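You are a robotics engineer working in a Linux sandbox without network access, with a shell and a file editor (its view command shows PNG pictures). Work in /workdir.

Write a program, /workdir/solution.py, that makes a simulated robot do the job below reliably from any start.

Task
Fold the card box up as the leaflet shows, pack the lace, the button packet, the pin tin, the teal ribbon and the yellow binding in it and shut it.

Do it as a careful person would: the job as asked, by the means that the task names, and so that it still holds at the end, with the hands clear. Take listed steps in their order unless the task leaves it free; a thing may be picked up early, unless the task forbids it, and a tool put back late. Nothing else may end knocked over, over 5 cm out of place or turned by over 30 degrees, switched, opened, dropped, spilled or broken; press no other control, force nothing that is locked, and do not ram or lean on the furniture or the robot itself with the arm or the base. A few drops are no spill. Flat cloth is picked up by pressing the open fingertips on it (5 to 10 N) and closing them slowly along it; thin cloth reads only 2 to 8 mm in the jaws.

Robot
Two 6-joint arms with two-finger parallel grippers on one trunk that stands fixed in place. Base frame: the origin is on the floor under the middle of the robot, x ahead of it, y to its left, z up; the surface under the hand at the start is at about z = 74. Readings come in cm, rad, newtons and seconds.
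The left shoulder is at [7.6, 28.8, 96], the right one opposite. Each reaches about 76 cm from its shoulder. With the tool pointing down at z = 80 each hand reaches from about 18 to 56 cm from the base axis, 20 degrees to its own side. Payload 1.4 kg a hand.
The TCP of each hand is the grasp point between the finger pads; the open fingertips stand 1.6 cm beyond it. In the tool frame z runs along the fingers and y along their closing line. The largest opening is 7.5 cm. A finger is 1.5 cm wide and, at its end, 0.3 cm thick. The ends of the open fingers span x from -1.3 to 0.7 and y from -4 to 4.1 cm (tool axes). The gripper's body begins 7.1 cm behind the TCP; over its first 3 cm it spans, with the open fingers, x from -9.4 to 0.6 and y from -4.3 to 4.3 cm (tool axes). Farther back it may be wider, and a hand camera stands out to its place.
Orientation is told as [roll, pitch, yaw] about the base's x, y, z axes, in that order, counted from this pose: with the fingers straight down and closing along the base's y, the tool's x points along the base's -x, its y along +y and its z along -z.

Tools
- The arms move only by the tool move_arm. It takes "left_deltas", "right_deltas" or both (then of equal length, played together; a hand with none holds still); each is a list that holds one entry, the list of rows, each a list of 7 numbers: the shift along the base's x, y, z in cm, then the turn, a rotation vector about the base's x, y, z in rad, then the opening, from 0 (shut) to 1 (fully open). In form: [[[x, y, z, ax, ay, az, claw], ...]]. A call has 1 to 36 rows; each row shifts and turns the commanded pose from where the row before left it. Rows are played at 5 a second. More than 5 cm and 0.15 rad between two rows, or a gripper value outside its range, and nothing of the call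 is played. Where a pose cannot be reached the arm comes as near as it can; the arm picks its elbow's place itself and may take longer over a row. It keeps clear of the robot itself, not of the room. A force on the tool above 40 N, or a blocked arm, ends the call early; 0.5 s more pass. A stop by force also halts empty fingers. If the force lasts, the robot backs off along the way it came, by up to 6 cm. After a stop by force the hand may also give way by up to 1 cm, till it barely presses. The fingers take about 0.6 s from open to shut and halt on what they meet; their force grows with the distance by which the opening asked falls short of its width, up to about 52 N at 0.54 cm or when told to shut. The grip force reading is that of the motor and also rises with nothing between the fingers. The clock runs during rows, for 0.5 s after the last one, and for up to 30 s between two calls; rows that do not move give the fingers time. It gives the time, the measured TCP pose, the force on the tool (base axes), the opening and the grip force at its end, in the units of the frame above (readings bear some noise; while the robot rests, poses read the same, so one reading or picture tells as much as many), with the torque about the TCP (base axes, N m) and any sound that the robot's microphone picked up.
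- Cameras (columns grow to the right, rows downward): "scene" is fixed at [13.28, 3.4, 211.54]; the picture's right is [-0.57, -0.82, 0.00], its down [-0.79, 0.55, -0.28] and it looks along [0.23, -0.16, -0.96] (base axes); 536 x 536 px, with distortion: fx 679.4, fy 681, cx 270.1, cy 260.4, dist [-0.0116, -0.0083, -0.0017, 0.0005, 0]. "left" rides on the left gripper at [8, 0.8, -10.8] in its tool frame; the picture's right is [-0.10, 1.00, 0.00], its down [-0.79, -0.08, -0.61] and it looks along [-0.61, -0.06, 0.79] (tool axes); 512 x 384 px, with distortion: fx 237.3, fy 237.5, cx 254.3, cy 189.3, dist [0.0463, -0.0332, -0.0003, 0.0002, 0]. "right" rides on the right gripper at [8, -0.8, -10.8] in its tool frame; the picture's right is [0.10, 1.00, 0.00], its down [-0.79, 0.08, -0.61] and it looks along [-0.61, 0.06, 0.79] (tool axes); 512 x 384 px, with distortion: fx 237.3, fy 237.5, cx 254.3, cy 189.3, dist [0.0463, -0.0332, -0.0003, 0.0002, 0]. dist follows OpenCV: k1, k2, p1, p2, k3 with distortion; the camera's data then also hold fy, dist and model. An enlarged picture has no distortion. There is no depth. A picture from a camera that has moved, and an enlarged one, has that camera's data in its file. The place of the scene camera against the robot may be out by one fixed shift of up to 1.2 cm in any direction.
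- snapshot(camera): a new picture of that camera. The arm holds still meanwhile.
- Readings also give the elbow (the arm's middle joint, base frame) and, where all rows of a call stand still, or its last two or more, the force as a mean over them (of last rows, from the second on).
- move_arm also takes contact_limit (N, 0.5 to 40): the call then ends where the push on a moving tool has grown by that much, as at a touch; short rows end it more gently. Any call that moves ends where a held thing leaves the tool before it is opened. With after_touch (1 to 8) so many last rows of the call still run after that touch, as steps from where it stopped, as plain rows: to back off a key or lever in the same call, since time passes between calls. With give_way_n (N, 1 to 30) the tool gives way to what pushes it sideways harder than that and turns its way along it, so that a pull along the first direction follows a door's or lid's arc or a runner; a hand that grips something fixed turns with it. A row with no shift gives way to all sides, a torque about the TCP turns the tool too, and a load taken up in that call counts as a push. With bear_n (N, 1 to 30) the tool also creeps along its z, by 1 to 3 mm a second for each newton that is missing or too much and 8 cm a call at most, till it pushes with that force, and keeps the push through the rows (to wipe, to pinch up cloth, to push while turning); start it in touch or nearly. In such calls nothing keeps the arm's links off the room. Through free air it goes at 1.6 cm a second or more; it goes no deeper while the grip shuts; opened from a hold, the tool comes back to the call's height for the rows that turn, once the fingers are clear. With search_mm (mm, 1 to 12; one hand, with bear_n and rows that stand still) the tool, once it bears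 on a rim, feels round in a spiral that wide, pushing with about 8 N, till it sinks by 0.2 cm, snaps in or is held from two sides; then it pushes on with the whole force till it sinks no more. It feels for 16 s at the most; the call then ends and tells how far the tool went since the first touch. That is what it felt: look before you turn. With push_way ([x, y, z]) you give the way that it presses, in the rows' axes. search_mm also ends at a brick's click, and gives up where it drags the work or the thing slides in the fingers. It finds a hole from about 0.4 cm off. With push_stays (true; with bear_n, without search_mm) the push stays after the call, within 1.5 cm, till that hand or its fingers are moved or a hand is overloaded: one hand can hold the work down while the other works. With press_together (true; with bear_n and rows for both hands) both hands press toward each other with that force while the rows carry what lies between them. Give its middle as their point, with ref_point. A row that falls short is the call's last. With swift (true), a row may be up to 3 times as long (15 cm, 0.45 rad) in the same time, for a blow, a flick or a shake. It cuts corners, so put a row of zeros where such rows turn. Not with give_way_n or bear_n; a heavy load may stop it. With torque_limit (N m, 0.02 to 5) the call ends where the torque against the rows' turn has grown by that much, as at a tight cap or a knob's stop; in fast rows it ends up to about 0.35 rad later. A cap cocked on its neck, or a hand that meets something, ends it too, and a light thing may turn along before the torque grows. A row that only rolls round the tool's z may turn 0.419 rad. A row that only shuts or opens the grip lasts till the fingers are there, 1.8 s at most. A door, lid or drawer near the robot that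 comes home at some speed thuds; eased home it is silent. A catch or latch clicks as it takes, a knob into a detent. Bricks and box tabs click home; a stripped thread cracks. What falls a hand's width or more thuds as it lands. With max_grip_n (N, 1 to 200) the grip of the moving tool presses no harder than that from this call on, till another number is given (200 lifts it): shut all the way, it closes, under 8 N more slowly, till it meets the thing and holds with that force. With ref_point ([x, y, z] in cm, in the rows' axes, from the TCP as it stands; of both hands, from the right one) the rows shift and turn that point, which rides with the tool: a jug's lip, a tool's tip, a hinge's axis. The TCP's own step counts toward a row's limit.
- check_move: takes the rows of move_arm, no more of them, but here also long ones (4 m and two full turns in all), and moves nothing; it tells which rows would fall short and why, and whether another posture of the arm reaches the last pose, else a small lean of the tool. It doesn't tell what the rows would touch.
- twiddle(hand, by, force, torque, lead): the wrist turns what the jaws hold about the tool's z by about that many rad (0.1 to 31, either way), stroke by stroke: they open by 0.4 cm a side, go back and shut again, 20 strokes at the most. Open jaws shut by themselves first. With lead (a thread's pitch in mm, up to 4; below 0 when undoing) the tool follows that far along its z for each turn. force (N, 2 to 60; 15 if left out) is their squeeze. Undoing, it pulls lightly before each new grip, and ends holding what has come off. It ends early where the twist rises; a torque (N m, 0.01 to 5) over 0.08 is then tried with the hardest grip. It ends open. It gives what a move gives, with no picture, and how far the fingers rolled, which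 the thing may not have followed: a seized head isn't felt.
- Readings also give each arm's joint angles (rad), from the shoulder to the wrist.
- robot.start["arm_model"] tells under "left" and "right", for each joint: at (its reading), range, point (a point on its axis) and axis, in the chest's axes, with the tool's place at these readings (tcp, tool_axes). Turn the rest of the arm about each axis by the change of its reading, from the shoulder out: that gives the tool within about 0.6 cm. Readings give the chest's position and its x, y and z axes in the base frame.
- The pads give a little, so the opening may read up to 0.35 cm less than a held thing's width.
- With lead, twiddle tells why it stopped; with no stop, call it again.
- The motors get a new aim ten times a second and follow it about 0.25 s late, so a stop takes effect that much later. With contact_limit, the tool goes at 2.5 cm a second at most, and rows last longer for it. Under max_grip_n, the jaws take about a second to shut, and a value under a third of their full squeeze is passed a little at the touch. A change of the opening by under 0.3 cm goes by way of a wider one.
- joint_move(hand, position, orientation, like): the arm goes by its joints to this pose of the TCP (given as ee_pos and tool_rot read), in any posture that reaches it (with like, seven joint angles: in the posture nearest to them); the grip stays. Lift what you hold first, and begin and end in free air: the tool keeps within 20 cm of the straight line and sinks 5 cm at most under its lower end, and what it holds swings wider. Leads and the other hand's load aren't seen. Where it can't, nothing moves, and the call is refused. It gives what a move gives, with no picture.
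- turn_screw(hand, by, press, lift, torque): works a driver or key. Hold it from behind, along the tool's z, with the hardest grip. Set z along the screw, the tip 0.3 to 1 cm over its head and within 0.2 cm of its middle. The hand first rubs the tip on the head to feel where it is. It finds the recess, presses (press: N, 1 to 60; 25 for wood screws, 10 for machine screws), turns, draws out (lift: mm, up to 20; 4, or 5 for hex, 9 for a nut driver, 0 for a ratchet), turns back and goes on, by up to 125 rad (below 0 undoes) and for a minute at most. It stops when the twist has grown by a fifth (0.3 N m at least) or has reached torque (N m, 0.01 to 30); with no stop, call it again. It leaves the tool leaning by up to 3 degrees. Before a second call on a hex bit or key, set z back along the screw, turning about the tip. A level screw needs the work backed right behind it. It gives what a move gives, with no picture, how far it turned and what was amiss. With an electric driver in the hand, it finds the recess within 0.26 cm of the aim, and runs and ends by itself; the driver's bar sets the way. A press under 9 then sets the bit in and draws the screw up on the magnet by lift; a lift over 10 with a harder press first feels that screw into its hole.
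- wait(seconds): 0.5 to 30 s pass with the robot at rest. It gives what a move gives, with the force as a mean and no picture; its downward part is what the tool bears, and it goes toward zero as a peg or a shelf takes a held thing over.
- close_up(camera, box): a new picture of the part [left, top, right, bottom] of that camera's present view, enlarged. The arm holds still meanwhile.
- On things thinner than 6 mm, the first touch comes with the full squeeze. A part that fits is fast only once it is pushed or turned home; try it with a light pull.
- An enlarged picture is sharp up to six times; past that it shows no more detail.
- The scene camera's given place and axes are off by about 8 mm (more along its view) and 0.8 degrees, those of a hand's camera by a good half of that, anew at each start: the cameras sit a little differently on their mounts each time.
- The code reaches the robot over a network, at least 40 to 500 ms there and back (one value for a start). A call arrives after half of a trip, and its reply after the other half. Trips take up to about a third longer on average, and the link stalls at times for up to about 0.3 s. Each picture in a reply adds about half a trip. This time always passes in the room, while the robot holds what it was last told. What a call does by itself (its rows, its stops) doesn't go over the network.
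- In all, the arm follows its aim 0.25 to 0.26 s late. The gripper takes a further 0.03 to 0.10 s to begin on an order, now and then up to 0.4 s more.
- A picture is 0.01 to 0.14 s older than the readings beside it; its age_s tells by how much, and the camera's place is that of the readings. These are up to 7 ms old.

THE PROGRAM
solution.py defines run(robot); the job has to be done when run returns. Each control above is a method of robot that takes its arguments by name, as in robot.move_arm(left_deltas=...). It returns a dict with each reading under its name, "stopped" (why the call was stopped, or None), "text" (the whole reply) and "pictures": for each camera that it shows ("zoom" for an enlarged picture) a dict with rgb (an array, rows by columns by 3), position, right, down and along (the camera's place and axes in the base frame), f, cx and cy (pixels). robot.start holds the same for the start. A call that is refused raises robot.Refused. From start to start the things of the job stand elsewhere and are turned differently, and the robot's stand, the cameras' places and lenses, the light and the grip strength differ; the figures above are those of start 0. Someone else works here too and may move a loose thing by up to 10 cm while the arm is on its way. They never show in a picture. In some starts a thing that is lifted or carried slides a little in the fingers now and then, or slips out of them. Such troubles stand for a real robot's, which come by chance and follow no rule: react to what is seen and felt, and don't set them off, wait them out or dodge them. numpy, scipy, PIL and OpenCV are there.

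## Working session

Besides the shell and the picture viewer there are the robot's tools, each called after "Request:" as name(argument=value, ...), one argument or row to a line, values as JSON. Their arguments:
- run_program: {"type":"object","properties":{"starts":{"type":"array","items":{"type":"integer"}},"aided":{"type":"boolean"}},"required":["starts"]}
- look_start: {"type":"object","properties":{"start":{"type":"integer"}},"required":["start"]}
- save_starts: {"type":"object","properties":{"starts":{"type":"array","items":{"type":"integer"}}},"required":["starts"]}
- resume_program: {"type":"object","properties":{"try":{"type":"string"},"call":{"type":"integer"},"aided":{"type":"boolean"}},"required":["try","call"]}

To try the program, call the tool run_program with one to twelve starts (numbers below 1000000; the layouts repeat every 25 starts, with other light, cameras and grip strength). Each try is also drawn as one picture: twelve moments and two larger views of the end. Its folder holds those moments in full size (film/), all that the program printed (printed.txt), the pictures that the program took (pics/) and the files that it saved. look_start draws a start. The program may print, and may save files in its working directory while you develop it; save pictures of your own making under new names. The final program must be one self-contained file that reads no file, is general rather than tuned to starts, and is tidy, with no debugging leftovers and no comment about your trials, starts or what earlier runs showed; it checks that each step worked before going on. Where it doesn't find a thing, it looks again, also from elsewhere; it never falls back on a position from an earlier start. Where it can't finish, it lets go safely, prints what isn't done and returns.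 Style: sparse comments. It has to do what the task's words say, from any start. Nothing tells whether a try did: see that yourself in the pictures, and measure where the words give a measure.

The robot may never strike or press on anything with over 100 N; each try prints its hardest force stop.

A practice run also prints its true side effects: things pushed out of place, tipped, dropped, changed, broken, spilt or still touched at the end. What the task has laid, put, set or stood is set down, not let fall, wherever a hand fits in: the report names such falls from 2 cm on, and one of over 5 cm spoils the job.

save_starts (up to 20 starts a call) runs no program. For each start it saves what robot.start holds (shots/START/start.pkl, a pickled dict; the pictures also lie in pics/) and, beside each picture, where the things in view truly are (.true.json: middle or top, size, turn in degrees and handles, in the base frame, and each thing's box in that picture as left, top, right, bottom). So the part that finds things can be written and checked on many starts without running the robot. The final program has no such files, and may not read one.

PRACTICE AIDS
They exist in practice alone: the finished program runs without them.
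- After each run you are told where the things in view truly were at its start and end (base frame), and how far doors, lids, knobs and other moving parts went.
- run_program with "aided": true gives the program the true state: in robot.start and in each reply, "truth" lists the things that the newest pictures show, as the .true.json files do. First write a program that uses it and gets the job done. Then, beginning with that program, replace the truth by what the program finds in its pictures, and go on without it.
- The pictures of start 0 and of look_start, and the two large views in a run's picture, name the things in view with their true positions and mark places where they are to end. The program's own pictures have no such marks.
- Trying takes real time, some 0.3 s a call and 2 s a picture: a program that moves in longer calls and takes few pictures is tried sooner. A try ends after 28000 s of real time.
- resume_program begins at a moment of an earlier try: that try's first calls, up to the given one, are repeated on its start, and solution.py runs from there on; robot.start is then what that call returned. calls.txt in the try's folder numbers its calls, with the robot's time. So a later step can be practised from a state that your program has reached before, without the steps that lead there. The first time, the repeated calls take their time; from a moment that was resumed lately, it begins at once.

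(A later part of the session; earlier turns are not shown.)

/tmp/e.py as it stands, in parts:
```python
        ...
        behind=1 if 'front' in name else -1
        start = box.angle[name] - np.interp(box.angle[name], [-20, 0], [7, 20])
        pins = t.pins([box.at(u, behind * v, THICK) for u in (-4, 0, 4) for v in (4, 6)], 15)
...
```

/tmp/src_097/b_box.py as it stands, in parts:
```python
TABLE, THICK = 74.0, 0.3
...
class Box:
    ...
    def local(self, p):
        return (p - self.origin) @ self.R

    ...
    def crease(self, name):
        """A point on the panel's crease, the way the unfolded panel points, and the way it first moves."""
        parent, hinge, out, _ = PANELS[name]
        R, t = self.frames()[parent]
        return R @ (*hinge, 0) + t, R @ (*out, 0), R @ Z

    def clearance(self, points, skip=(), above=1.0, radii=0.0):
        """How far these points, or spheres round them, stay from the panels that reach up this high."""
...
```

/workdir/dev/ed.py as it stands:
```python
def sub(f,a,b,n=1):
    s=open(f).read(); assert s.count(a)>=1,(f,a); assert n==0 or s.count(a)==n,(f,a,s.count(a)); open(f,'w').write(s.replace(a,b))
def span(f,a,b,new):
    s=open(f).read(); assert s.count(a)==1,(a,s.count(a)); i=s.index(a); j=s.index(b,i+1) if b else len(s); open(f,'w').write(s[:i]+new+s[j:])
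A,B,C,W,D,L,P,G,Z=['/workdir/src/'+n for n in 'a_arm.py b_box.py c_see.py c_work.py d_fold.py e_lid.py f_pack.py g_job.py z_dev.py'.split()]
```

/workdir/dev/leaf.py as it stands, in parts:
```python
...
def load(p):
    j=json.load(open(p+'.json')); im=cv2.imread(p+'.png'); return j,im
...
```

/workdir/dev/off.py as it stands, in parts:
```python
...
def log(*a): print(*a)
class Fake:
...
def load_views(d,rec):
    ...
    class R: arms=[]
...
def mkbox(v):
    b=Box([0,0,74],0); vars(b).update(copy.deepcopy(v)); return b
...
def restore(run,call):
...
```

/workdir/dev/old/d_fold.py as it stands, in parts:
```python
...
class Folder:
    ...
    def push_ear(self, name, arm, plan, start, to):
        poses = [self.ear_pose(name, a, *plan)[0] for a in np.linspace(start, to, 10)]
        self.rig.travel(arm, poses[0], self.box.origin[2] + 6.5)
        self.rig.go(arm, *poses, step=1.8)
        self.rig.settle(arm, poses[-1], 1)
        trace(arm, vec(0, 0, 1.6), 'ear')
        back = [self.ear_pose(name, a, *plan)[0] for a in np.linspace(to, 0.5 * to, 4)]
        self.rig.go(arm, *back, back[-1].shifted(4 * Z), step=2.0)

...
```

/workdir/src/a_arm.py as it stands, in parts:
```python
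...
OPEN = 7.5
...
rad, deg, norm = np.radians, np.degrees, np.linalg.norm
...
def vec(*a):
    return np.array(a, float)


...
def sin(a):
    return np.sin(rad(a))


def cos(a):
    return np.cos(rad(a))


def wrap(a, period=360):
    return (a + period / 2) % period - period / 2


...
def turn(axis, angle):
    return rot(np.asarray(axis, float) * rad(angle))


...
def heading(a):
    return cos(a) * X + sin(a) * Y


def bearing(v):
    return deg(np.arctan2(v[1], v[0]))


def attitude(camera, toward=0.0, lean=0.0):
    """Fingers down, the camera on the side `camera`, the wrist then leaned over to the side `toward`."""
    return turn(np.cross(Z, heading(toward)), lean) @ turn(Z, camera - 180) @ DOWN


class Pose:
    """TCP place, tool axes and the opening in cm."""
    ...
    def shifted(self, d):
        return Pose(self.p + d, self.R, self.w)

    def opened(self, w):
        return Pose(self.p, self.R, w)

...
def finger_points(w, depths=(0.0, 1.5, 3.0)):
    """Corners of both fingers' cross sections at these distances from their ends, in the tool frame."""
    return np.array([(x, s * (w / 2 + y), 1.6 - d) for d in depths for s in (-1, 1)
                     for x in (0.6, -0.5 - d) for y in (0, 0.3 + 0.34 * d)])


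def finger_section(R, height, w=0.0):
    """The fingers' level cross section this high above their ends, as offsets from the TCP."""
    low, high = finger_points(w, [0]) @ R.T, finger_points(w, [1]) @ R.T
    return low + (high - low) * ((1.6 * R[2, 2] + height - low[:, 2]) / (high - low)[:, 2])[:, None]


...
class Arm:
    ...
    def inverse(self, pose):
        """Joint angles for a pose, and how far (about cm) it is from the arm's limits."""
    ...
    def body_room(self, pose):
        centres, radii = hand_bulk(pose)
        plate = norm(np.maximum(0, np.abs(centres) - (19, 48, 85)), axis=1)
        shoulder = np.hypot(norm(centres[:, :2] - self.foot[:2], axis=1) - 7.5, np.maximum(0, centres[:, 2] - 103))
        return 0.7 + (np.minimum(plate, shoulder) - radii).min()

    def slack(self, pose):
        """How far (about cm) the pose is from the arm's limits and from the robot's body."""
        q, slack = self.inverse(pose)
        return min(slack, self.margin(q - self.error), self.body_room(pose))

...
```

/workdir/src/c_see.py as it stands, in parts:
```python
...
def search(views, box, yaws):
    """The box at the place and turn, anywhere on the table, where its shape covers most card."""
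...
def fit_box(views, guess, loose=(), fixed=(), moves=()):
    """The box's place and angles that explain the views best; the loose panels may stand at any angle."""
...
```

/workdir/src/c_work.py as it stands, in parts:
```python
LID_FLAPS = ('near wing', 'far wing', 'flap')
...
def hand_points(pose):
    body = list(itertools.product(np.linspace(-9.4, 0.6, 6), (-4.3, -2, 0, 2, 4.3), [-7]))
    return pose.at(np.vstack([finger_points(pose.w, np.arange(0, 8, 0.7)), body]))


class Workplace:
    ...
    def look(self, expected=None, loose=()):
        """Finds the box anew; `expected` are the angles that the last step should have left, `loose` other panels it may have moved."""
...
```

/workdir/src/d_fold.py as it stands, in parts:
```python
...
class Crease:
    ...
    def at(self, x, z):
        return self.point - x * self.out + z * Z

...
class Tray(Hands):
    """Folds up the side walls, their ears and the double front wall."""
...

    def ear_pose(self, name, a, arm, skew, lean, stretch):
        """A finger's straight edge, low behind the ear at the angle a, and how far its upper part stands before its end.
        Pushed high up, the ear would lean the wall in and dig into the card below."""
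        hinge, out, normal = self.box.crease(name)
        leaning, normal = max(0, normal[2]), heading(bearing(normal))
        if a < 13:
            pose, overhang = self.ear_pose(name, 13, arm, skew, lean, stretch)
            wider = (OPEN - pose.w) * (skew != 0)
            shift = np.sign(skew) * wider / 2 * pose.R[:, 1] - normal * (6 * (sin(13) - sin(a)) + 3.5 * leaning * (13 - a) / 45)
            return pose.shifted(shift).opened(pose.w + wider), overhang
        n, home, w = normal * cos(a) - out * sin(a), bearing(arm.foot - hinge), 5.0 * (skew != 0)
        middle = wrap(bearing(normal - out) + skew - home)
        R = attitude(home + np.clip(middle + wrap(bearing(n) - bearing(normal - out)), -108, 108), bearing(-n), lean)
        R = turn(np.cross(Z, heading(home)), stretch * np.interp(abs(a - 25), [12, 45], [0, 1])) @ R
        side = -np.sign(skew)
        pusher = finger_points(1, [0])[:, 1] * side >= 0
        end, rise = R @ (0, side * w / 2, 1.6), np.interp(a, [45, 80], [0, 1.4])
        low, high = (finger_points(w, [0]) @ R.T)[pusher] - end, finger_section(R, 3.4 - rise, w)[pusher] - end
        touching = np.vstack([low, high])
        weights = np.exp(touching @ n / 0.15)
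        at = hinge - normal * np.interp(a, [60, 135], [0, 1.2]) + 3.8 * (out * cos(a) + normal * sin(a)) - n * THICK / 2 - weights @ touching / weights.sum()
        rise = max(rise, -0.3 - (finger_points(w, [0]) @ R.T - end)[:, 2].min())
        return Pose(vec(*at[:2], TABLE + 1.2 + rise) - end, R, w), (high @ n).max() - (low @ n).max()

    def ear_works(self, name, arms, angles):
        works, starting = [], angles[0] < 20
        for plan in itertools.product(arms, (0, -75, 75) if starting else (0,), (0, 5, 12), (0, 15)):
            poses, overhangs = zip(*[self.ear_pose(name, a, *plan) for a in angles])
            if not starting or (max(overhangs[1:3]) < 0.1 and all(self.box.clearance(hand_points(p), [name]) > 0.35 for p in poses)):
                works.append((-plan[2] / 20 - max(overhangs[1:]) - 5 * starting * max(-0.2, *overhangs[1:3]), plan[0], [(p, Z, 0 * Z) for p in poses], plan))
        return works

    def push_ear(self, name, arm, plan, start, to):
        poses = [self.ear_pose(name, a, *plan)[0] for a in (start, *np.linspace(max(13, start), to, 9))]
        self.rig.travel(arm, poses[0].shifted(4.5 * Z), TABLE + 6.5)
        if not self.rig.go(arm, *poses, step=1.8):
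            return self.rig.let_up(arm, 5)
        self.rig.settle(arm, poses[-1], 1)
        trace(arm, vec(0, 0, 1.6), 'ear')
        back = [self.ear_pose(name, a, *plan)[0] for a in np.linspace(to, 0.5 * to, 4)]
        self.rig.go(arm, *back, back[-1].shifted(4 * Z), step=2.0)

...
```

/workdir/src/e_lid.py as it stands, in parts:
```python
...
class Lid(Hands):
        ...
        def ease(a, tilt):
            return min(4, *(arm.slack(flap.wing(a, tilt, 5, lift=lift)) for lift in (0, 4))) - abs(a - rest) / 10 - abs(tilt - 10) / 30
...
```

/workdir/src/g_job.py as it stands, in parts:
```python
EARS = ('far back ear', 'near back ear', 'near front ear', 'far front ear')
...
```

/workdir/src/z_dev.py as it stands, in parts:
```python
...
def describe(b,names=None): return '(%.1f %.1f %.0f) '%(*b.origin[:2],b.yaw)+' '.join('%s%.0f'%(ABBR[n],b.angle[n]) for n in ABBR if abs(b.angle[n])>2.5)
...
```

```bash
cd /workdir && cat > /tmp/e2.py <<'E'
import sys; sys.path.insert(0,'/workdir/dev')
from off import *
for run,call,name in (('108_start39',301,'near back ear'),('108_start42',None,'near back ear'),('108_start34',None,'near front ear')):
    if call is None:
        marks=[l for l in open('runs/'+run+'/log.txt') if l.startswith('==')]
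        call=[int(re.search(r'call (\d+)',a)[1]) for a,b in zip(marks,marks[1:]) if name in b][0]
    p=restore(run,call); t=Tray(p); b=p.box
    print(run,describe(b),p.edge)
    start=b.angle[name]- np.interp(b.angle[name], [-20, 0], [7, 20])
    for merit,arm,steps,plan in t.ear_works(name,p.rig.arms,(start,13,35,70,100)):
        e=[arm.ease(s) for s in steps]
        if min(e)>-2:
            pose=steps[0][0]; f=b.local(pose.at(finger_points(pose.w,[0])))
            pts=hand_points(pose); c=[b.clearance(q[None]) for q in pts]
            print(arm.name,plan[1:],'%.1f'%merit,np.array(e),'q',deg(arm.inverse(pose)[0]).round(),'body %.1f'%arm.body_room(pose),'tips',f[:4].mean(0),f[4:].mean(0),'min %.1f'%min(c),b.local(pts[np.argmin(c)]))
E
python3 /tmp/e2.py
```

```text
108_start39 (39.2 -8.0 0) nW91 fW86 fF-11 nB-37 fB86 23.0
right (0, 5, 0) 0.6 [-1.72  0.88  2.89  7.84  7.1 ] q [ 70.  39. 105.  35.  95. -89.] body -1.7 tips [-14.45  11.72   1.21] [-14.55  11.44   1.2 ] min 1.4 [-13.8   12.38   3.36]
right (0, 5, 15) 0.1 [-1.72  0.88  2.89  6.85  9.88] q [ 70.  39. 105.  35.  95. -89.] body -1.7 tips [-14.45  11.72   1.21] [-14.55  11.44   1.2 ] min 1.4 [-13.8   12.38   3.36]
right (-75, 0, 0) 0.0 [5.7  6.24 5.81 7.34 7.45] q [ 59.  51.  81.  48.  90. -33.] body 5.7 tips [-6.32 12.3   1.2 ] [-14.12  12.03   1.2 ] min 1.6 [-13.99  12.58   1.2 ]
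right (-75, 0, 15) -0.4 [5.7  6.24 5.81 7.18 4.69] q [ 59.  51.  81.  48.  90. -33.] body 5.7 tips [-6.32 12.3   1.2 ] [-14.12  12.03   1.2 ] min 1.6 [-13.99  12.58   1.2 ]
right (-75, 5, 0) 0.9 [5.34 7.06 5.97 6.44 7.8 ] q [ 61.  50.  83.  46.  95. -31.] body 5.3 tips [-6.31 12.25  1.85] [-14.08  11.97   1.19] min 1.5 [-13.95  12.53   1.19]
right (-75, 5, 15) 0.5 [5.34 7.06 5.97 6.81 5.08] q [ 61.  50.  83.  46.  95. -31.] body 5.3 tips [-6.31 12.25  1.85] [-14.08  11.97   1.19] min 1.5 [-13.95  12.53   1.19]
right (-75, 12, 0) 0.9 [4.34 8.08 6.02 5.02 6.81] q [ 64.  48.  86.  43. 102. -28.] body 4.3 tips [-6.46 12.27  2.74] [-14.09  11.96   1.17] min 1.6 [-13.96  12.52   1.17]
right (-75, 12, 15) 0.4 [4.34 8.08 6.02 6.16 5.54] q [ 64.  48.  86.  43. 102. -28.] body 4.3 tips [-6.46 12.27  2.74] [-14.09  11.96   1.17] min 1.6 [-13.96  12.52   1.17]
108_start42 (40.2 -8.1 -1) nW90 fW74 nF-32 fF-13 nB-31 fB89 17.5
right (0, 5, 0) 0.5 [-1.    2.03  4.06  7.18  6.4 ] q [ 68.  40. 103.  36.  95. -90.] body -1.0 tips [-13.98  11.71   1.21] [-14.09  11.43   1.2 ] min 1.3 [-13.3   12.59   4.06]
right (0, 5, 15) 0.1 [-1.    2.03  4.06  8.02 10.96] q [ 68.  40. 103.  36.  95. -90.] body -1.0 tips [-13.98  11.71   1.21] [-14.09  11.43   1.2 ] min 1.3 [-13.3   12.59   4.06]
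right (0, 12, 0) 0.8 [-1.1   1.16  3.29  5.44  3.85] q [ 71.  41. 104.  34. 102. -87.] body -1.1 tips [-13.96  11.85   1.21] [-14.07  11.57   1.21] min 1.5 [-13.52  12.3    2.72]
right (0, 12, 15) 0.4 [-1.1   1.16  3.29  7.67 10.06] q [ 71.  41. 104.  34. 102. -87.] body -1.1 tips [-13.96  11.85   1.21] [-14.07  11.57   1.21] min 1.5 [-13.52  12.3    2.72]
right (-75, 0, 0) 0.0 [7.33 5.57 5.11 6.61 8.31] q [ 58.  53.  77.  50.  90. -34.] body 7.3 tips [-5.85 12.3   1.2 ] [-13.65  12.03   1.2 ] min 1.5 [-13.52  12.58   1.2 ]
right (-75, 0, 15) -0.4 [7.33 5.57 5.11 8.13 5.59] q [ 58.  53.  77.  50.  90. -34.] body 7.3 tips [-5.85 12.3   1.2 ] [-13.65  12.03   1.2 ] min 1.5 [-13.52  12.58   1.2 ]
right (-75, 5, 0) 0.9 [6.97 6.4  5.29 5.72 8.5 ] q [ 59.  51.  80.  48.  95. -32.] body 7.0 tips [-5.84 12.25  1.85] [-13.61  11.97   1.19] min 1.5 [-13.48  12.53   1.19]
right (-75, 5, 15) 0.5 [6.97 6.4  5.29 7.75 5.94] q [ 59.  51.  80.  48.  95. -32.] body 7.0 tips [-5.84 12.25  1.85] [-13.61  11.97   1.19] min 1.5 [-13.48  12.53   1.19]
right (-75, 12, 0) 0.9 [5.96 7.45 5.36 4.32 6.08] q [ 62.  50.  83.  44. 102. -29.] body 6.0 tips [-5.99 12.27  2.74] [-13.62  11.96   1.17] min 1.5 [-13.49  12.52   1.17]
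right (-75, 12, 15) 0.4 [5.96 7.45 5.36 7.07 6.37] q [ 62.  50.  83.  44. 102. -29.] body 6.0 tips [-5.99 12.27  2.74] [-13.62  11.96   1.17] min 1.5 [-13.49  12.52   1.17]
108_start34 (39.2 -8.0 -1) nW74 fW77 nF-12 fF-17 nB86 fB91 28.5
right (-75, 12, 0) -0.7 [1.35 4.92 3.95 1.69 2.43] q [ 42.  13. 147.  10.  96. -76.] body 1.4 tips [-6.7  -7.64  2.74] [-13.43 -11.26   1.17] min 1.6 [-9.42 -4.29  5.91]
right (-75, 12, 15) -0.9 [1.35 4.92 3.95 2.71 1.86] q [ 42.  13. 147.  10.  96. -76.] body 1.4 tips [-6.7  -7.64  2.74] [-13.43 -11.26   1.17] min 1.6 [-9.42 -4.29  5.91]
right (75, 0, 0) -0.2 [ 6.44  8.83 11.77  9.55  7.35] q [ 18.  19. 138.  23.  90.  95.] body 6.4 tips [-13.51 -10.63   1.2 ] [-5.92 -8.81  1.2 ] min 1.0 [-12.58 -13.85   4.  ]
right (75, 0, 15) -0.2 [ 6.44  8.83 11.77  6.58  4.05] q [ 18.  19. 138.  23.  90.  95.] body 6.4 tips [-13.51 -10.63   1.2 ] [-5.92 -8.81  1.2 ] min 1.0 [-12.58 -13.85   4.  ]
right (75, 5, 0) 0.9 [ 6.41  9.32 11.4   9.32  7.69] q [ 17.  15. 143.  17.  90.  94.] body 6.4 tips [-13.29 -11.35   1.19] [-5.73 -9.54  1.87] min 1.3 [-12.7  -13.93   3.29]
right (75, 5, 15) 1.0 [ 6.41  9.32 11.4   6.23  4.24] q [ 17.  15. 143.  17.  90.  94.] body 6.4 tips [-13.29 -11.35   1.19] [-5.73 -9.54  1.87] min 1.3 [-12.7  -13.93   3.29]
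right (75, 12, 0) 0.9 [ 5.39  8.85 10.17  8.94  8.08] q [ 17.   9. 151.   8.  91.  94.] body 5.4 tips [-13.26 -11.57   1.17] [-5.84 -9.78  2.79] min 1.6 [-12.93 -14.21   3.26]
right (75, 12, 15) 1.2 [ 5.39  8.85 10.17  5.67  4.48] q [ 17.   9. 151.   8.  91.  94.] body 5.4 tips [-13.26 -11.57   1.17] [-5.84 -9.78  2.79] min 1.6 [-12.93 -14.21   3.26]
```

```bash
cd /workdir && cat > /tmp/e2.py <<'E'
import sys; sys.path.insert(0,'/workdir/dev')
from off import *
for run,call,name in (('108_start39',301,'near back ear'),('108_start36',None,'near back ear')):
    if call is None:
        marks=[l for l in open('runs/'+run+'/log.txt') if l.startswith('==')]
        call=[int(re.search(r'call (\d+)',a)[1]) for a,b in zip(marks,marks[1:]) if name in b][0]
    p=restore(run,call); t=Tray(p); b=p.box
    print(run,describe(b),p.edge)
    start=b.angle[name]- np.interp(b.angle[name], [-20, 0], [7, 20])
    arm=p.rig.left
    for plan in itertools.product([arm],(0,-75,75),(5,12),(15,)):
        poses,ov=zip(*[t.ear_pose(name,a,*plan) for a in (start,13,35,70,100)])
        e=[arm.slack(s) for s in poses]
        pose=poses[0]; f=b.local(pose.at(finger_points(pose.w,[0])))
        pts=hand_points(pose); c=[b.clearance(q[None]) for q in pts]
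        print(arm.name,plan[1:],np.array(e),'ov',np.array(ov[1:3]),'q',deg(arm.inverse(pose)[0]).round(),'body %.1f'%arm.body_room(pose),'tips',f[:4].mean(0),f[4:].mean(0),'min %.1f'%min(c),b.local(pts[np.argmin(c)]),'x',pose.R[:,0]@b.R)
E
python3 /tmp/e2.py
```

```text
108_start39 (39.2 -8.0 0) nW91 fW86 fF-11 nB-37 fB86 23.0
left (0, 5, 15) [-1.9   0.7   1.99  1.01  0.53] ov [0.33 0.63] q [ 64.  25. 129.  23.  94. -95.] body -1.9 tips [-14.72  12.58   1.2 ] [-14.62  12.3    1.21] min 1.6 [-14.03  12.15   1.97] x [0.93 0.35 0.07]
left (0, 12, 15) [-2.3   0.    1.61  1.05 -0.05] ov [-0.08  0.21] q [ 68.  25. 132.  16. 100. -92.] body -2.3 tips [-14.52  11.9    1.19] [-14.42  11.62   1.23] min 1.5 [-13.86  11.68   1.34] x [0.92 0.36 0.17]
left (-75, 5, 15) [3.05 5.25 7.84 7.36 5.29] ov [ 0.91 -0.32] q [ 53.  32. 114.  30.  93. 109.] body 3.1 tips [-9.54  3.92  1.82] [-16.02   8.21   1.19] min 0.0 [-9.11  4.3   1.85] x [-0.55 -0.83 -0.03]
left (-75, 12, 15) [2.52 4.86 7.81 6.79 5.49] ov [ 0.49 -0.83] q [ 55.  29. 120.  22.  98. 111.] body 2.5 tips [-9.23  3.84  2.69] [-15.58   8.1    1.17] min 0.1 [-9.05  4.38  2.7 ] x [-0.54 -0.84 -0.07]
left (75, 5, 15) [1.63 6.07 4.9  1.9  0.62] ov [-0.31 -0.31] q [ 60.  36. 108.  32.  94. -58.] body 1.6 tips [-14.25  11.25   1.19] [-7.39  7.59  1.85] min 0.1 [-8.94  5.36  3.86] x [0.47 0.88 0.02]
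left (75, 12, 15) [0.59 5.05 4.04 1.62 0.13] ov [-0.82 -0.82] q [ 62.  33. 114.  25.  99. -56.] body 0.6 tips [-14.25  11.26   1.17] [-7.53  7.64  2.74] min 0.2 [-8.84  6.05  3.97] x [0.46 0.88 0.05]
108_start36 (39.1 -8.0 1) nW90 fW79 nF-22 fF-18 nB-24 fB94 22.5
left (0, 5, 15) [-1.22  0.37  1.76  3.3   2.64] ov [0.31 0.62] q [ 63.  26. 128.  23.  94. -97.] body -1.2 tips [-13.68  12.58   1.2 ] [-13.58  12.3    1.21] min 1.7 [-13.02  12.34   1.26] x [0.94 0.33 0.07]
left (0, 12, 15) [-2.1  -0.35  1.27  2.69  2.07] ov [-0.1  0.2] q [ 67.  26. 131.  16. 100. -94.] body -2.1 tips [-13.5   11.89   1.19] [-13.41  11.6    1.23] min 1.7 [-13.04  12.21   1.27] x [0.93 0.33 0.18]
left (-75, 5, 15) [2.82 4.54 7.08 7.21 5.14] ov [ 0.98 -0.32] q [ 52.  33. 113.  30.  93. 108.] body 3.3 tips [-8.69  3.83  1.82] [-15.07   8.27   1.19] min 0.0 [-9.18  3.48  2.49] x [-0.57 -0.82 -0.03]
left (-75, 12, 15) [2.29 4.11 7.08 6.63 5.31] ov [ 0.56 -0.83] q [ 54.  30. 118.  23.  98. 109.] body 2.6 tips [-8.39  3.71  2.67] [-14.65   8.12   1.17] min 0.1 [-9.25  3.44  4.66] x [-0.56 -0.82 -0.08]
left (75, 5, 15) [2.43 5.84 4.64 3.71 2.73] ov [-0.31 -0.31] q [ 59.  37. 106.  33.  94. -58.] body 2.4 tips [-13.23  11.25   1.19] [-6.37  7.59  1.85] min 0.6 [-8.7   4.15  5.23] x [0.47 0.88 0.02]
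left (75, 12, 15) [1.39 4.81 3.78 3.38 2.3 ] ov [-0.82 -0.82] q [ 61.  34. 113.  26.  99. -56.] body 1.4 tips [-13.24  11.26   1.17] [-6.51  7.64  2.74] min 0.5 [-8.76  4.88  5.27] x [0.46 0.88 0.05]
```

```bash
cd /workdir && python3 - <<'E'
import sys; sys.path.insert(0,'dev')
from ed import *
span(D,"""        if a < 13:
            pose, overhang""","""        n, home, w =""","")
sub(D,"""        at = hinge - normal * np.interp(a, [60, 135], [0, 1.2]) + 3.8 * (out * cos(a) + normal * sin(a)) - n * THICK / 2 - weights @ touching / weights.sum()
""","""        contact = weights @ touching / weights.sum()
        if a < 13:
            contact = low.mean(0) + n * (contact - low.mean(0)) @ n + 3.5 * leaning * normal * (13 - a) / 45
        at = hinge - normal * np.interp(a, [60, 135], [0, 1.2]) + 3.8 * (out * cos(a) + normal * sin(a)) - n * THICK / 2 - contact
""")
sub(D,"n * (contact - low.mean(0)) @ n","n * ((contact - low.mean(0)) @ n)")
sub(D,"np.interp(box.angle[name], [-20, 0], [7, 20])","np.interp(box.angle[name], [-20, 0], [18, 28]) * (1 if box.angle[name] < 5 else 0.7)")
sub(D,"""        poses = [self.ear_pose(name, a, *plan)[0] for a in (start, *np.linspace(max(13, start), to, 9))]""","""        poses = [self.ear_pose(name, a, *plan)[0] for a in np.linspace(start, to, 10)]""")
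E
sed -i 's/start = box.angle\[name\] - np.*/start = box.angle[name] - np.interp(box.angle[name], [-20, 0], [18, 28])/' /tmp/e.py
python3 /tmp/e.py 0 > /tmp/o0 & python3 /tmp/e.py 1 > /tmp/o1; wait; cat /tmp/o0 /tmp/o1 | grep -v ^pair | sort -k2,3
```

```text
start26 far back ear est -18 true -16 W85 l (75, 5, 15) slack 5.6 clear 1.3
start28 far back ear est -18 true -18 W85 l (75, 5, 15) slack 4.9 clear 1.1
start29 far back ear est -12 true -12 W84 l (75, 5, 15) slack 5.0 clear 1.1
start30 far back ear est -18 true -18 W86 l (75, 5, 15) slack 5.1 clear 1.0
start32 far back ear est -21 true -21 W86 l (75, 5, 15) slack 4.1 clear 0.9
start33 far back ear est -12 true -11 W85 l (75, 5, 15) slack 2.4 clear 1.2
start34 far back ear est -18 true -18 W85 l (75, 5, 15) slack 2.9 clear 0.4
start35 far back ear est -13 true -12 W75 l (75, 0, 15) slack 3.7 clear 0.5
start36 far back ear est -21 true -20 W86 l (75, 5, 15) slack 5.3 clear 1.1
start39 far back ear est -16 true -15 W85 l (75, 5, 15) slack 3.5 clear 1.4
start42 far back ear est -14 true -13 W84 l (75, 5, 15) slack 4.0 clear 1.4
108_start26 far front ear the hands cannot both reach the box (45.0 -3.6 17) nW43 fW75 nF75 fF-15 nB86 fB89
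start28 far front ear est -16 true -18 W76 r (-75, 12, 15) slack 5.5 clear 0.9
start29 far front ear est -13 true -12 W75 r (-75, 12, 15) slack 7.3 clear 1.1
start30 far front ear est -18 true -18 W76 r (-75, 12, 15) slack 5.8 clear 0.9
start32 far front ear est -20 true -19 W76 r (-75, 12, 15) slack 5.0 clear 1.1
start33 far front ear est -11 true -11 W75 r (75, 12, 15) slack 9.9 clear 0.5
start34 far front ear est -17 true -17 W75 r (75, 5, 15) slack 9.4 clear 0.9
start35 far front ear est -12 true -12 W73 r (75, 12, 15) slack 10.3 clear 0.5
start36 far front ear est -20 true -19 W77 r (75, 12, 15) slack 8.1 clear 0.3
start39 far front ear est -12 true -11 W85 r (-75, 5, 15) slack 10.0 clear 1.2
start42 far front ear est -13 true -13 W72 r (75, 12, 15) slack 9.6 clear 0.5
start26 near back ear est -9 true -9 W80 l (75, 12, 15) slack 2.8 clear 1.3
start28 near back ear est -23 true -21 W85 l (75, 12, 15) slack 2.4 clear 1.4
start29 near back ear est -1 true -7 W78 l (75, 12, 15) slack 4.1 clear 1.3
start30 near back ear est -23 true -19 W84 l (75, 12, 15) slack 2.4 clear 1.4
start32 near back ear est -22 true -21 W85 l (75, 12, 15) slack 3.1 clear 1.5
start33 near back ear est -0 true -33 W88 l (75, 12, 15) slack 4.2 clear 0.0
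start33 near back ear est -31 true -33 W70 l (75, 12, 0) slack 3.7 clear 1.0
start34 near back ear est -14 true -11 W82 l (75, 5, 15) slack 4.3 clear 1.9
start35 near back ear est -27 true -26 W86 l (75, 5, 15) slack 2.9 clear 0.9
start36 near back ear est -24 true -22 W86 l (75, 12, 15) slack 1.8 clear 1.2
start39 near back ear est -37 true -35 W88 l (75, 5, 0) slack 4.5 clear 0.3
start42 near back ear est -31 true -30 W87 l (75, 12, 15) slack 2.3 clear 1.0
start26 near front ear est -3 true -4 W44 r (75, 12, 15) slack 7.4 clear 1.1
start26 near front ear est -8 true -9 W68 r (75, 12, 15) slack 3.3 clear 1.3
start28 near front ear est -13 true -14 W73 r (75, 12, 15) slack 3.0 clear 0.8
start29 near front ear est -6 true -6 W79 r (75, 12, 15) slack 2.3 clear 0.6
start30 near front ear est -15 true -13 W74 r (75, 12, 15) slack 2.6 clear 0.5
start32 near front ear est -19 true -18 W76 r (75, 12, 15) slack 3.6 clear 0.6
start33 near front ear est -34 true -33 W77 r (-75, 12, 15) slack 1.0 clear 1.4
start34 near front ear est -12 true -11 W71 r (-75, 12, 15) slack 1.9 clear 0.5
start35 near front ear est -28 true -26 W76 r (-75, 5, 15) slack 1.4 clear 1.7
start36 near front ear est -21 true -19 W77 r (-75, 12, 15) slack 1.8 clear 1.1
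start39 near front ear est -28 true -26 W88 r (-75, 12, 15) slack 1.5 clear 1.4
start39 near front ear est 1 true -35 W83 r (75, 12, 15) slack 3.0 clear 0.1
start42 near front ear est -33 true -30 W81 r (-75, 12, 15) slack 1.2 clear 1.5
```

```bash
cd /workdir && python3 - <<'E'
import sys; sys.path.insert(0,'dev')
from ed import *
span(D,"""    def ear_pose(self""","""    def push_ear""",'''    def ear_pose(self, name, a, arm, skew, lean, stretch):
        """A finger's straight edge, low behind the ear at the angle a, and how far its upper part stands before its end.
        Pushed high up, the ear would lean the wall in and dig into the card below."""
        hinge, out, normal = self.box.crease(name)
        leaning, normal = max(0, normal[2]) * max(0, 13 - a) / 13, heading(bearing(normal))
        n, home, w = normal * cos(a) - out * sin(a), bearing(arm.foot - hinge), 5.0 * (skew != 0)
        middle = wrap(bearing(normal - out) + skew - home)
        R = attitude(home + np.clip(middle + wrap(bearing(n) - bearing(normal - out)), -108, 108), bearing(-n), lean)
        R = turn(np.cross(Z, heading(home)), stretch * np.interp(abs(max(a, 13) - 25), [12, 45], [0, 1])) @ R
        side = -np.sign(skew)
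        pusher = finger_points(1, [0])[:, 1] * side >= 0
        end, rise = R @ (0, side * w / 2, 1.6), np.interp(a, [45, 80], [0, 1.4])
        low, high = (finger_points(w, [0]) @ R.T)[pusher] - end, finger_section(R, 3.4 - rise, w)[pusher] - end
        overhang = (high @ n).max() - (low @ n).max()
        if a < 10 and overhang > -0.1:
            pose, overhang = self.ear_pose(name, a + 6, arm, skew, lean, stretch)
            return pose.shifted(5.5 * (sin(a) - sin(a + 6)) * normal), overhang
        touching = np.vstack([low, high])
        weights = np.exp(touching @ n / 0.15)
        at = hinge - normal * (leaning + np.interp(a, [60, 135], [0, 1.2])) + 3.8 * (out * cos(a) + normal * sin(a)) - n * THICK / 2
        at -= weights @ touching / weights.sum()
        rise = max(rise, -0.3 - (finger_points(w, [0]) @ R.T - end)[:, 2].min())
        return Pose(vec(*at[:2], TABLE + 1.2 + rise) - end, R, w), overhang

    def ear_works(self, name, arms, angles):
        works, starting = [], angles[0] < 20
        for plan in itertools.product(arms, (0, -75, 75) if starting else (0,), (0, 5, 12), (0, 15)):
            poses, overhangs = zip(*[self.ear_pose(name, a, *plan) for a in angles])
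            merit = -plan[2] / 20 - max(overhangs[1:])
            if starting:
                if max(overhangs[1:3]) > 0.1 or min(self.box.clearance(hand_points(pose), [name]) for pose in poses) < 0.35:
                    continue
                merit += 2 * min(1.2, self.box.clearance(hand_points(poses[0]))) - 5 * max(-0.2, *overhangs[1:3])
            works.append((merit, plan[0], [(pose, Z, 0 * Z) for pose in poses], plan))
        return works

''')
sub(D,"np.interp(box.angle[name], [-20, 0], [18, 28]) * (1 if box.angle[name] < 5 else 0.7)","np.interp(box.angle[name], [-20, 0, 20], [19, 26, 20])")
E
sed -i 's/start = box.angle\[name\] - np.*/start = box.angle[name] - np.interp(box.angle[name], [-20, 0, 20], [19, 26, 20])/' /tmp/e.py
python3 /tmp/e.py 0 > /tmp/o0 & python3 /tmp/e.py 1 > /tmp/o1; wait; cat /tmp/o0 /tmp/o1 | grep -v ^pair | sort -k2,3
```

```text
start26 far back ear est -18 true -16 W85 l (75, 0, 15) slack 3.9 clear 2.3
start28 far back ear est -18 true -18 W85 l (75, 0, 15) slack 3.3 clear 2.0
start29 far back ear est -12 true -12 W84 l (75, 0, 15) slack 3.3 clear 2.2
start30 far back ear est -18 true -18 W86 l (75, 0, 15) slack 3.6 clear 1.9
start32 far back ear est -21 true -21 W86 l (75, 0, 15) slack 2.5 clear 1.9
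start33 far back ear est -12 true -11 W85 l (75, 0, 15) slack 0.9 clear 2.2
start34 far back ear est -18 true -18 W85 l (75, 0, 15) slack 1.7 clear 1.4
start35 far back ear est -13 true -12 W75 l (75, 0, 15) slack 1.0 clear 1.9
start36 far back ear est -21 true -20 W86 l (75, 0, 15) slack 3.6 clear 2.3
start39 far back ear est -16 true -15 W85 l (75, 0, 15) slack 2.2 clear 2.3
start42 far back ear est -14 true -13 W84 l (75, 0, 15) slack 2.5 clear 2.1
108_start26 far front ear the hands cannot both reach the box (45.0 -3.6 17) nW43 fW75 nF75 fF-15 nB86 fB89
start28 far front ear est -16 true -18 W76 r (75, 12, 15) slack 3.0 clear 0.8
start29 far front ear est -13 true -12 W75 r (75, 12, 15) slack 4.1 clear 0.9
start30 far front ear est -18 true -18 W76 r (75, 12, 15) slack 3.3 clear 0.9
start32 far front ear est -20 true -19 W76 r (75, 12, 15) slack 2.6 clear 0.9
start33 far front ear est -11 true -11 W75 r (75, 12, 15) slack 4.4 clear 1.0
start34 far front ear est -17 true -17 W75 r (-75, 5, 0) slack 3.3 clear 1.3
start35 far front ear est -12 true -12 W73 r (75, 12, 15) slack 3.9 clear 0.9
start36 far front ear est -20 true -19 W77 r (75, 12, 15) slack 4.4 clear 0.8
start39 far front ear est -12 true -11 W85 r (-75, 5, 15) slack 3.8 clear 1.4
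start42 far front ear est -13 true -13 W72 r (75, 12, 15) slack 3.2 clear 0.9
start26 near back ear est -9 true -9 W80 l (75, 12, 15) slack 6.2 clear 1.0
start28 near back ear est -23 true -21 W85 l (75, 12, 15) slack 5.6 clear 0.8
start29 near back ear est -1 true -7 W78 l (75, 12, 15) slack 6.4 clear 1.0
start30 near back ear est -23 true -19 W84 l (75, 12, 15) slack 5.6 clear 0.7
start32 near back ear est -22 true -21 W85 l (75, 12, 15) slack 6.3 clear 0.8
start33 near back ear est -0 true -33 W88 l (75, 12, 15) slack 6.5 clear 0.0
start33 near back ear est -31 true -33 W70 l (75, 12, 15) slack 3.7 clear 0.8
start34 near back ear est -14 true -11 W82 l (75, 12, 15) slack 6.3 clear 1.2
start35 near back ear est -27 true -26 W86 l (75, 12, 15) slack 5.2 clear 0.5
start36 near back ear est -24 true -22 W86 l (75, 12, 15) slack 5.1 clear 0.6
start39 near back ear est -37 true -35 W88 l (75, 12, 0) slack 4.2 clear 0.1
start42 near back ear est -31 true -30 W87 l (75, 5, 0) slack 6.3 clear 0.3
start26 near front ear est -3 true -4 W44 r (75, 12, 15) slack 7.7 clear 0.4
start26 near front ear est -8 true -9 W68 r (75, 12, 15) slack 6.4 clear 1.0
start28 near front ear est -13 true -14 W73 r (75, 12, 15) slack 6.0 clear 1.0
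start29 near front ear est -6 true -6 W79 r (75, 12, 15) slack 5.1 clear 1.4
start30 near front ear est -15 true -13 W74 r (75, 12, 15) slack 5.5 clear 1.0
start32 near front ear est -19 true -18 W76 r (75, 12, 15) slack 6.3 clear 0.8
start33 near front ear est -34 true -33 W77 r (75, 12, 15) slack 3.0 clear 0.5
start34 near front ear est -12 true -11 W71 r (75, 12, 15) slack 4.5 clear 0.3
start35 near front ear est -28 true -26 W76 r (75, 12, 15) slack 3.7 clear 1.1
start36 near front ear est -21 true -19 W77 r (75, 12, 15) slack 4.3 clear 0.9
start39 near front ear est -28 true -26 W88 r (75, 5, 15) slack 5.0 clear 1.0
start39 near front ear est 1 true -35 W83 r (75, 12, 15) slack 5.6 clear 0.0
start42 near front ear est -33 true -30 W81 r (75, 5, 15) slack 5.4 clear 1.1
```

```bash
cd /workdir && python3 - <<'E'
import sys; sys.path.insert(0,'dev')
from ed import *
span(D,"""    def ear_pose(self""","""    def push_ear""",'''    def ear_pose(self, name, a, arm, skew, lean, stretch, turning):
        """A finger's straight edge, low behind the ear at the angle a, and how far its upper part stands before its end.
        Pushed high up, the ear would lean the wall in and dig into the card below."""
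        hinge, out, normal = self.box.crease(name)
        leaning, normal = max(0, normal[2]) * max(0, 13 - a) / 13, heading(bearing(normal))
        if a < 13 and not turning:
            pose, overhang = self.ear_pose(name, 13, arm, skew, lean, stretch, turning)
            wider = np.interp(a, [-10, 13], [OPEN - pose.w, 0]) * (skew != 0)
            shift = np.sign(skew) * wider / 2 * pose.R[:, 1] - normal * (leaning + 5 * (sin(13) - sin(a)))
            return pose.shifted(shift).opened(pose.w + wider), overhang
        n, home, w = normal * cos(a) - out * sin(a), bearing(arm.foot - hinge), 5.0 * (skew != 0)
        middle = wrap(bearing(normal - out) + skew - home)
        R = attitude(home + np.clip(middle + wrap(bearing(n) - bearing(normal - out)), -108, 108), bearing(-n), lean)
        R = turn(np.cross(Z, heading(home)), stretch * np.interp(abs(a - 25), [12, 45], [0, 1])) @ R
        side = -np.sign(skew)
        pusher = finger_points(1, [0])[:, 1] * side >= 0
        end, rise = R @ (0, side * w / 2, 1.6), np.interp(a, [45, 80], [0, 1.4])
        low, high = (finger_points(w, [0]) @ R.T)[pusher] - end, finger_section(R, 3.4 - rise, w)[pusher] - end
        touching = np.vstack([low, high])
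        weights = np.exp(touching @ n / 0.15)
        at = hinge - normal * (leaning + np.interp(a, [60, 135], [0, 1.2])) + 3.8 * (out * cos(a) + normal * sin(a)) - n * THICK / 2
        at -= weights @ touching / weights.sum()
        rise = max(rise, -0.3 - (finger_points(w, [0]) @ R.T - end)[:, 2].min())
        return Pose(vec(*at[:2], TABLE + 1.2 + rise) - end, R, w), (high @ n).max() - (low @ n).max()

    def ear_works(self, name, arms, angles):
        works, starting = [], angles[0] < 20
        for plan in itertools.product(arms, (0, -75, 75) if starting else (0,), (0, 5, 12), (0, 15), (False, True)[:1 + starting]):
            poses, overhangs = zip(*[self.ear_pose(name, a, *plan) for a in angles])
            merit = -plan[2] / 20 - max(overhangs[1:])
            if starting:
                if max(overhangs[:3]) > 0.1 or min(self.box.clearance(hand_points(pose), [name]) for pose in poses) < 0.35:
                    continue
                merit += 2 * min(1.5, self.box.clearance(hand_points(poses[0]))) - 5 * max(-0.2, *overhangs[1:3])
            works.append((merit, plan[0], [(pose, Z, 0 * Z) for pose in poses], plan))
        return works

''')
sub(D,"np.interp(box.angle[name], [-20, 0, 20], [19, 26, 20])","np.interp(box.angle[name], [-20, 0, 20], [17, 24, 20])")
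E
sed -i 's/\[19, 26, 20\]/[17, 24, 20]/' /tmp/e.py
python3 /tmp/e.py 0 > /tmp/o0 & python3 /tmp/e.py 1 > /tmp/o1; wait; cat /tmp/o0 /tmp/o1 | grep -v ^pair | sort -k2,3; grep -h -B9 "== fold_ear far front" runs/108_*/log.txt | grep "pair.*75" | cut -c1-30 | sort | uniq -c
```

```text
start26 far back ear est -18 true -16 W85 l (75, 5, 15, False) slack 3.7 clear 2.0
start28 far back ear est -18 true -18 W85 l (75, 5, 15, False) slack 3.1 clear 1.8
start29 far back ear est -12 true -12 W84 l (75, 5, 15, False) slack 3.1 clear 1.9
start30 far back ear est -18 true -18 W86 l (75, 5, 15, False) slack 3.3 clear 1.7
start32 far back ear est -21 true -21 W86 l (75, 5, 15, False) slack 2.4 clear 1.5
start33 far back ear est -12 true -11 W85 l (75, 0, 15, False) slack 2.5 clear 1.9
start34 far back ear est -18 true -18 W85 l (75, 0, 15, False) slack 3.2 clear 1.1
start35 far back ear est -13 true -12 W75 l (75, 0, 15, False) slack 2.0 clear 2.5
start36 far back ear est -21 true -20 W86 l (75, 5, 15, False) slack 3.6 clear 1.8
start39 far back ear est -16 true -15 W85 l (75, 0, 15, False) slack 3.6 clear 2.2
start42 far back ear est -14 true -13 W84 l (75, 5, 15, False) slack 2.2 clear 2.2
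108_start26 far front ear the hands cannot both reach the box (45.0 -3.6 17) nW43 fW75 nF75 fF-15 nB86 fB89
start28 far front ear est -16 true -18 W76 r (-75, 12, 0, False) slack 3.2 clear 1.5
start29 far front ear est -13 true -12 W75 r (-75, 12, 15, False) slack 5.3 clear 1.8
start30 far front ear est -18 true -18 W76 r (-75, 12, 0, False) slack 3.7 clear 1.6
start32 far front ear est -20 true -19 W76 r (-75, 5, 15, False) slack 5.8 clear 1.6
start33 far front ear est -11 true -11 W75 r (-75, 12, 15, False) slack 5.7 clear 1.9
start34 far front ear est -17 true -17 W75 r (-75, 5, 0, False) slack 8.0 clear 2.3
start35 far front ear est -12 true -12 W73 r (-75, 5, 15, False) slack 6.8 clear 1.4
start36 far front ear est -20 true -19 W77 r (-75, 12, 15, False) slack 4.8 clear 1.5
start39 far front ear est -12 true -11 W85 r (-75, 5, 15, False) slack 8.3 clear 1.9
start42 far front ear est -13 true -13 W72 r (-75, 12, 15, False) slack 4.4 clear 1.5
start26 near back ear est -9 true -9 W80 l (75, 12, 15, True) slack 3.4 clear 1.0
start28 near back ear est -23 true -21 W85 l (75, 12, 15, True) slack 2.7 clear 1.3
start29 near back ear est -1 true -7 W78 l (75, 12, 15, False) slack 2.6 clear 1.6
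start30 near back ear est -23 true -19 W84 l (75, 12, 15, True) slack 2.7 clear 1.3
start32 near back ear est -22 true -21 W85 l (75, 12, 15, True) slack 3.4 clear 1.3
start33 near back ear est -0 true -33 W88 l (75, 12, 15, False) slack 2.6 clear 0.0
start33 near back ear est -31 true -33 W70 l (75, 12, 15, True) slack 0.9 clear 1.4
start34 near back ear est -14 true -11 W82 l (75, 5, 15, True) slack 4.8 clear 1.8
start35 near back ear est -27 true -26 W86 l (75, 12, 15, True) slack 2.3 clear 0.7
start36 near back ear est -24 true -22 W86 l (75, 12, 15, True) slack 2.1 clear 1.1
start39 near back ear est -37 true -35 W88 l (75, 5, 15, True) slack 1.9 clear 0.8
start42 near back ear est -31 true -30 W87 l (75, 12, 15, True) slack 2.6 clear 0.9
start26 near front ear est -3 true -4 W44 r (75, 12, 15, False) slack 11.7 clear 1.5
start26 near front ear est -8 true -9 W68 r (75, 12, 15, False) slack 7.2 clear 1.5
start28 near front ear est -13 true -14 W73 r (75, 12, 15, False) slack 6.8 clear 1.3
start29 near front ear est -6 true -6 W79 r (75, 12, 15, False) slack 6.3 clear 1.4
start30 near front ear est -15 true -13 W74 r (75, 12, 15, False) slack 6.5 clear 1.4
start32 near front ear est -19 true -18 W76 r (75, 12, 15, False) slack 7.4 clear 0.9
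start33 near front ear est -34 true -33 W77 r (75, 12, 15, False) slack 3.7 clear 1.0
start34 near front ear est -12 true -11 W71 r (75, 12, 15, False) slack 5.3 clear 0.7
start35 near front ear est -28 true -26 W76 r (75, 12, 15, False) slack 4.6 clear 1.4
start36 near front ear est -21 true -19 W77 r (75, 12, 15, False) slack 5.4 clear 1.1
start39 near front ear est -28 true -26 W88 r (75, 12, 15, False) slack 5.7 clear 1.1
start39 near front ear est 1 true -35 W83 r (75, 12, 15, False) slack 7.0 clear 0.1
start42 near front ear est -33 true -30 W81 r (75, 12, 15, False) slack 5.7 clear 1.1
      1 pair right [-75, 0, 15] hold [
      4 pair right [-75, 12, 15] hold 
      1 pair right [-75, 5, 0] hold [-
      1 pair right [-75, 5, 15] hold [
      4 pair right [75, 12, 15] hold [
```

```bash
cd /workdir && cat > /tmp/e3.py <<'E'
import sys; sys.path.insert(0,'/workdir/dev')
from off import *
cv2.setNumThreads(1)
part=int(sys.argv[1])
files=[]
for d in sorted(glob.glob('/workdir/runs/108_*')):
    for f in sorted(glob.glob(d+'/look*.pkl'),key=lambda f:int(re.search(r'look(\d+)',f)[1])):
        rec=pickle.load(open(f,'rb')); b=mkbox(rec['box']); t=mkbox(rec['true'])
        bad=[n for n in EARS if abs(b.angle[n]-t.angle[n])>6 and t.angle[n]<20]
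        if bad: files.append((f,rec,bad))
for f,rec,bad in files[part::2]:
    g=mkbox(rec['guess']); t=mkbox(rec['true']); views=load_views(os.path.dirname(f),rec); old=mkbox(rec['box'])
    loose=list(rec['loose'])+[n for n in EARS if g.angle[n]<20 and g.angle[n.split()[0]+' wall']>40 and n not in rec['loose']]
    t0=time.time(); b=fit_box(views,g,loose,['lid',*LID_FLAPS])
    print(f[14:],[(n,'%.0f old %.0f true %.0f'%(b.angle[n],old.angle[n],t.angle[n]),n in rec['loose'],n in rec['fresh']) for n in bad],'%.1fs'%(time.time()-t0))
E
python3 /tmp/e3.py 0 > /tmp/o0 & python3 /tmp/e3.py 1 > /tmp/o1; wait; cat /tmp/o0 /tmp/o1 | sort
```

```text
108_start29/look4.pkl [('near back ear', '-1 old -1 true -7', True, True)] 2.5s
108_start29/look5.pkl [('near back ear', '-0 old -1 true -7', False, True)] 2.0s
108_start29/look6.pkl [('near back ear', '1 old -1 true -7', False, True)] 2.1s
108_start33/look6.pkl [('near back ear', '-33 old -0 true -33', True, True)] 2.4s
108_start33/look7.pkl [('near back ear', '-34 old -0 true -33', False, True)] 2.1s
108_start33/look8.pkl [('near back ear', '-34 old -0 true -33', False, True)] 1.8s
108_start33/look9.pkl [('near back ear', '-33 old -0 true -33', False, True)] 2.1s
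108_start39/look4.pkl [('near front ear', '-36 old 1 true -35', True, True)] 2.5s
108_start39/look5.pkl [('near front ear', '-37 old 1 true -35', False, True)] 2.3s
108_start39/look6.pkl [('near front ear', '-36 old 1 true -35', False, True)] 1.9s
108_start39/look7.pkl [('near front ear', '-36 old 1 true -35', False, True)] 2.2s
108_start39/look8.pkl [('near front ear', '-36 old 1 true -35', False, True)] 2.1s
108_start39/look9.pkl [('near front ear', '-34 old 1 true -35', False, True)] 1.7s
```

```bash
cd /workdir && sed -n '1,/^def climb/p' src/c_see.py | head -150; grep -n "==\|TROUBLE\|GIVEN" runs/108_start41/log.txt | cut -c1-200 | head -8
```

```text
CARD_TINT = vec(0.18, 0.365)  # log(R/G), log(G/B), against the table's
PLAN = np.dstack([*np.meshgrid(np.arange(8, 92, 0.5), np.arange(-72, 72, 0.5), indexing='ij'), np.full((168, 288), TABLE)])


def within(low, high):
    return ((PLAN[..., :2] > low) & (PLAN[..., :2] < high)).all(2)


def sample(image, pixels):
    pixels = pixels.astype('f4')
    return cv2.remap(image, pixels[..., 0], pixels[..., 1], cv2.INTER_LINEAR, borderValue=0)


def fill(image, pixels, value=1):
    hull = cv2.convexHull(np.round(np.clip(pixels, -2e4, 2e4) * 16).astype('i4'))
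    cv2.fillConvexPoly(image, hull, value, shift=4)
    return image


def solve(residuals, x, rounds):
    """Robust Gauss-Newton steps; gives the solution and its information matrix."""
    for _ in range(rounds):
        r = residuals(x)
        J = np.array([(residuals(x + 1e-4 * e) - r) / 1e-4 for e in np.eye(len(x))])
        weighted = J / (1 + r * r / 4)
        x = x - np.linalg.solve(weighted @ J.T, weighted @ r)
    return x, weighted @ J.T


def climb(score, state, moves, sizes):
8:== found | call 41 t73 cpu7 (43.3 -2.4 -22) 
9:TROUBLE no free place for the pin tin
11:TROUBLE no free place for the pin tin
13:TROUBLE no free place for the pin tin
15:TROUBLE no free place for the pin tin
17:TROUBLE no free place for the pin tin
19:TROUBLE no free place for the pin tin
21:TROUBLE no free place for the pin tin
```

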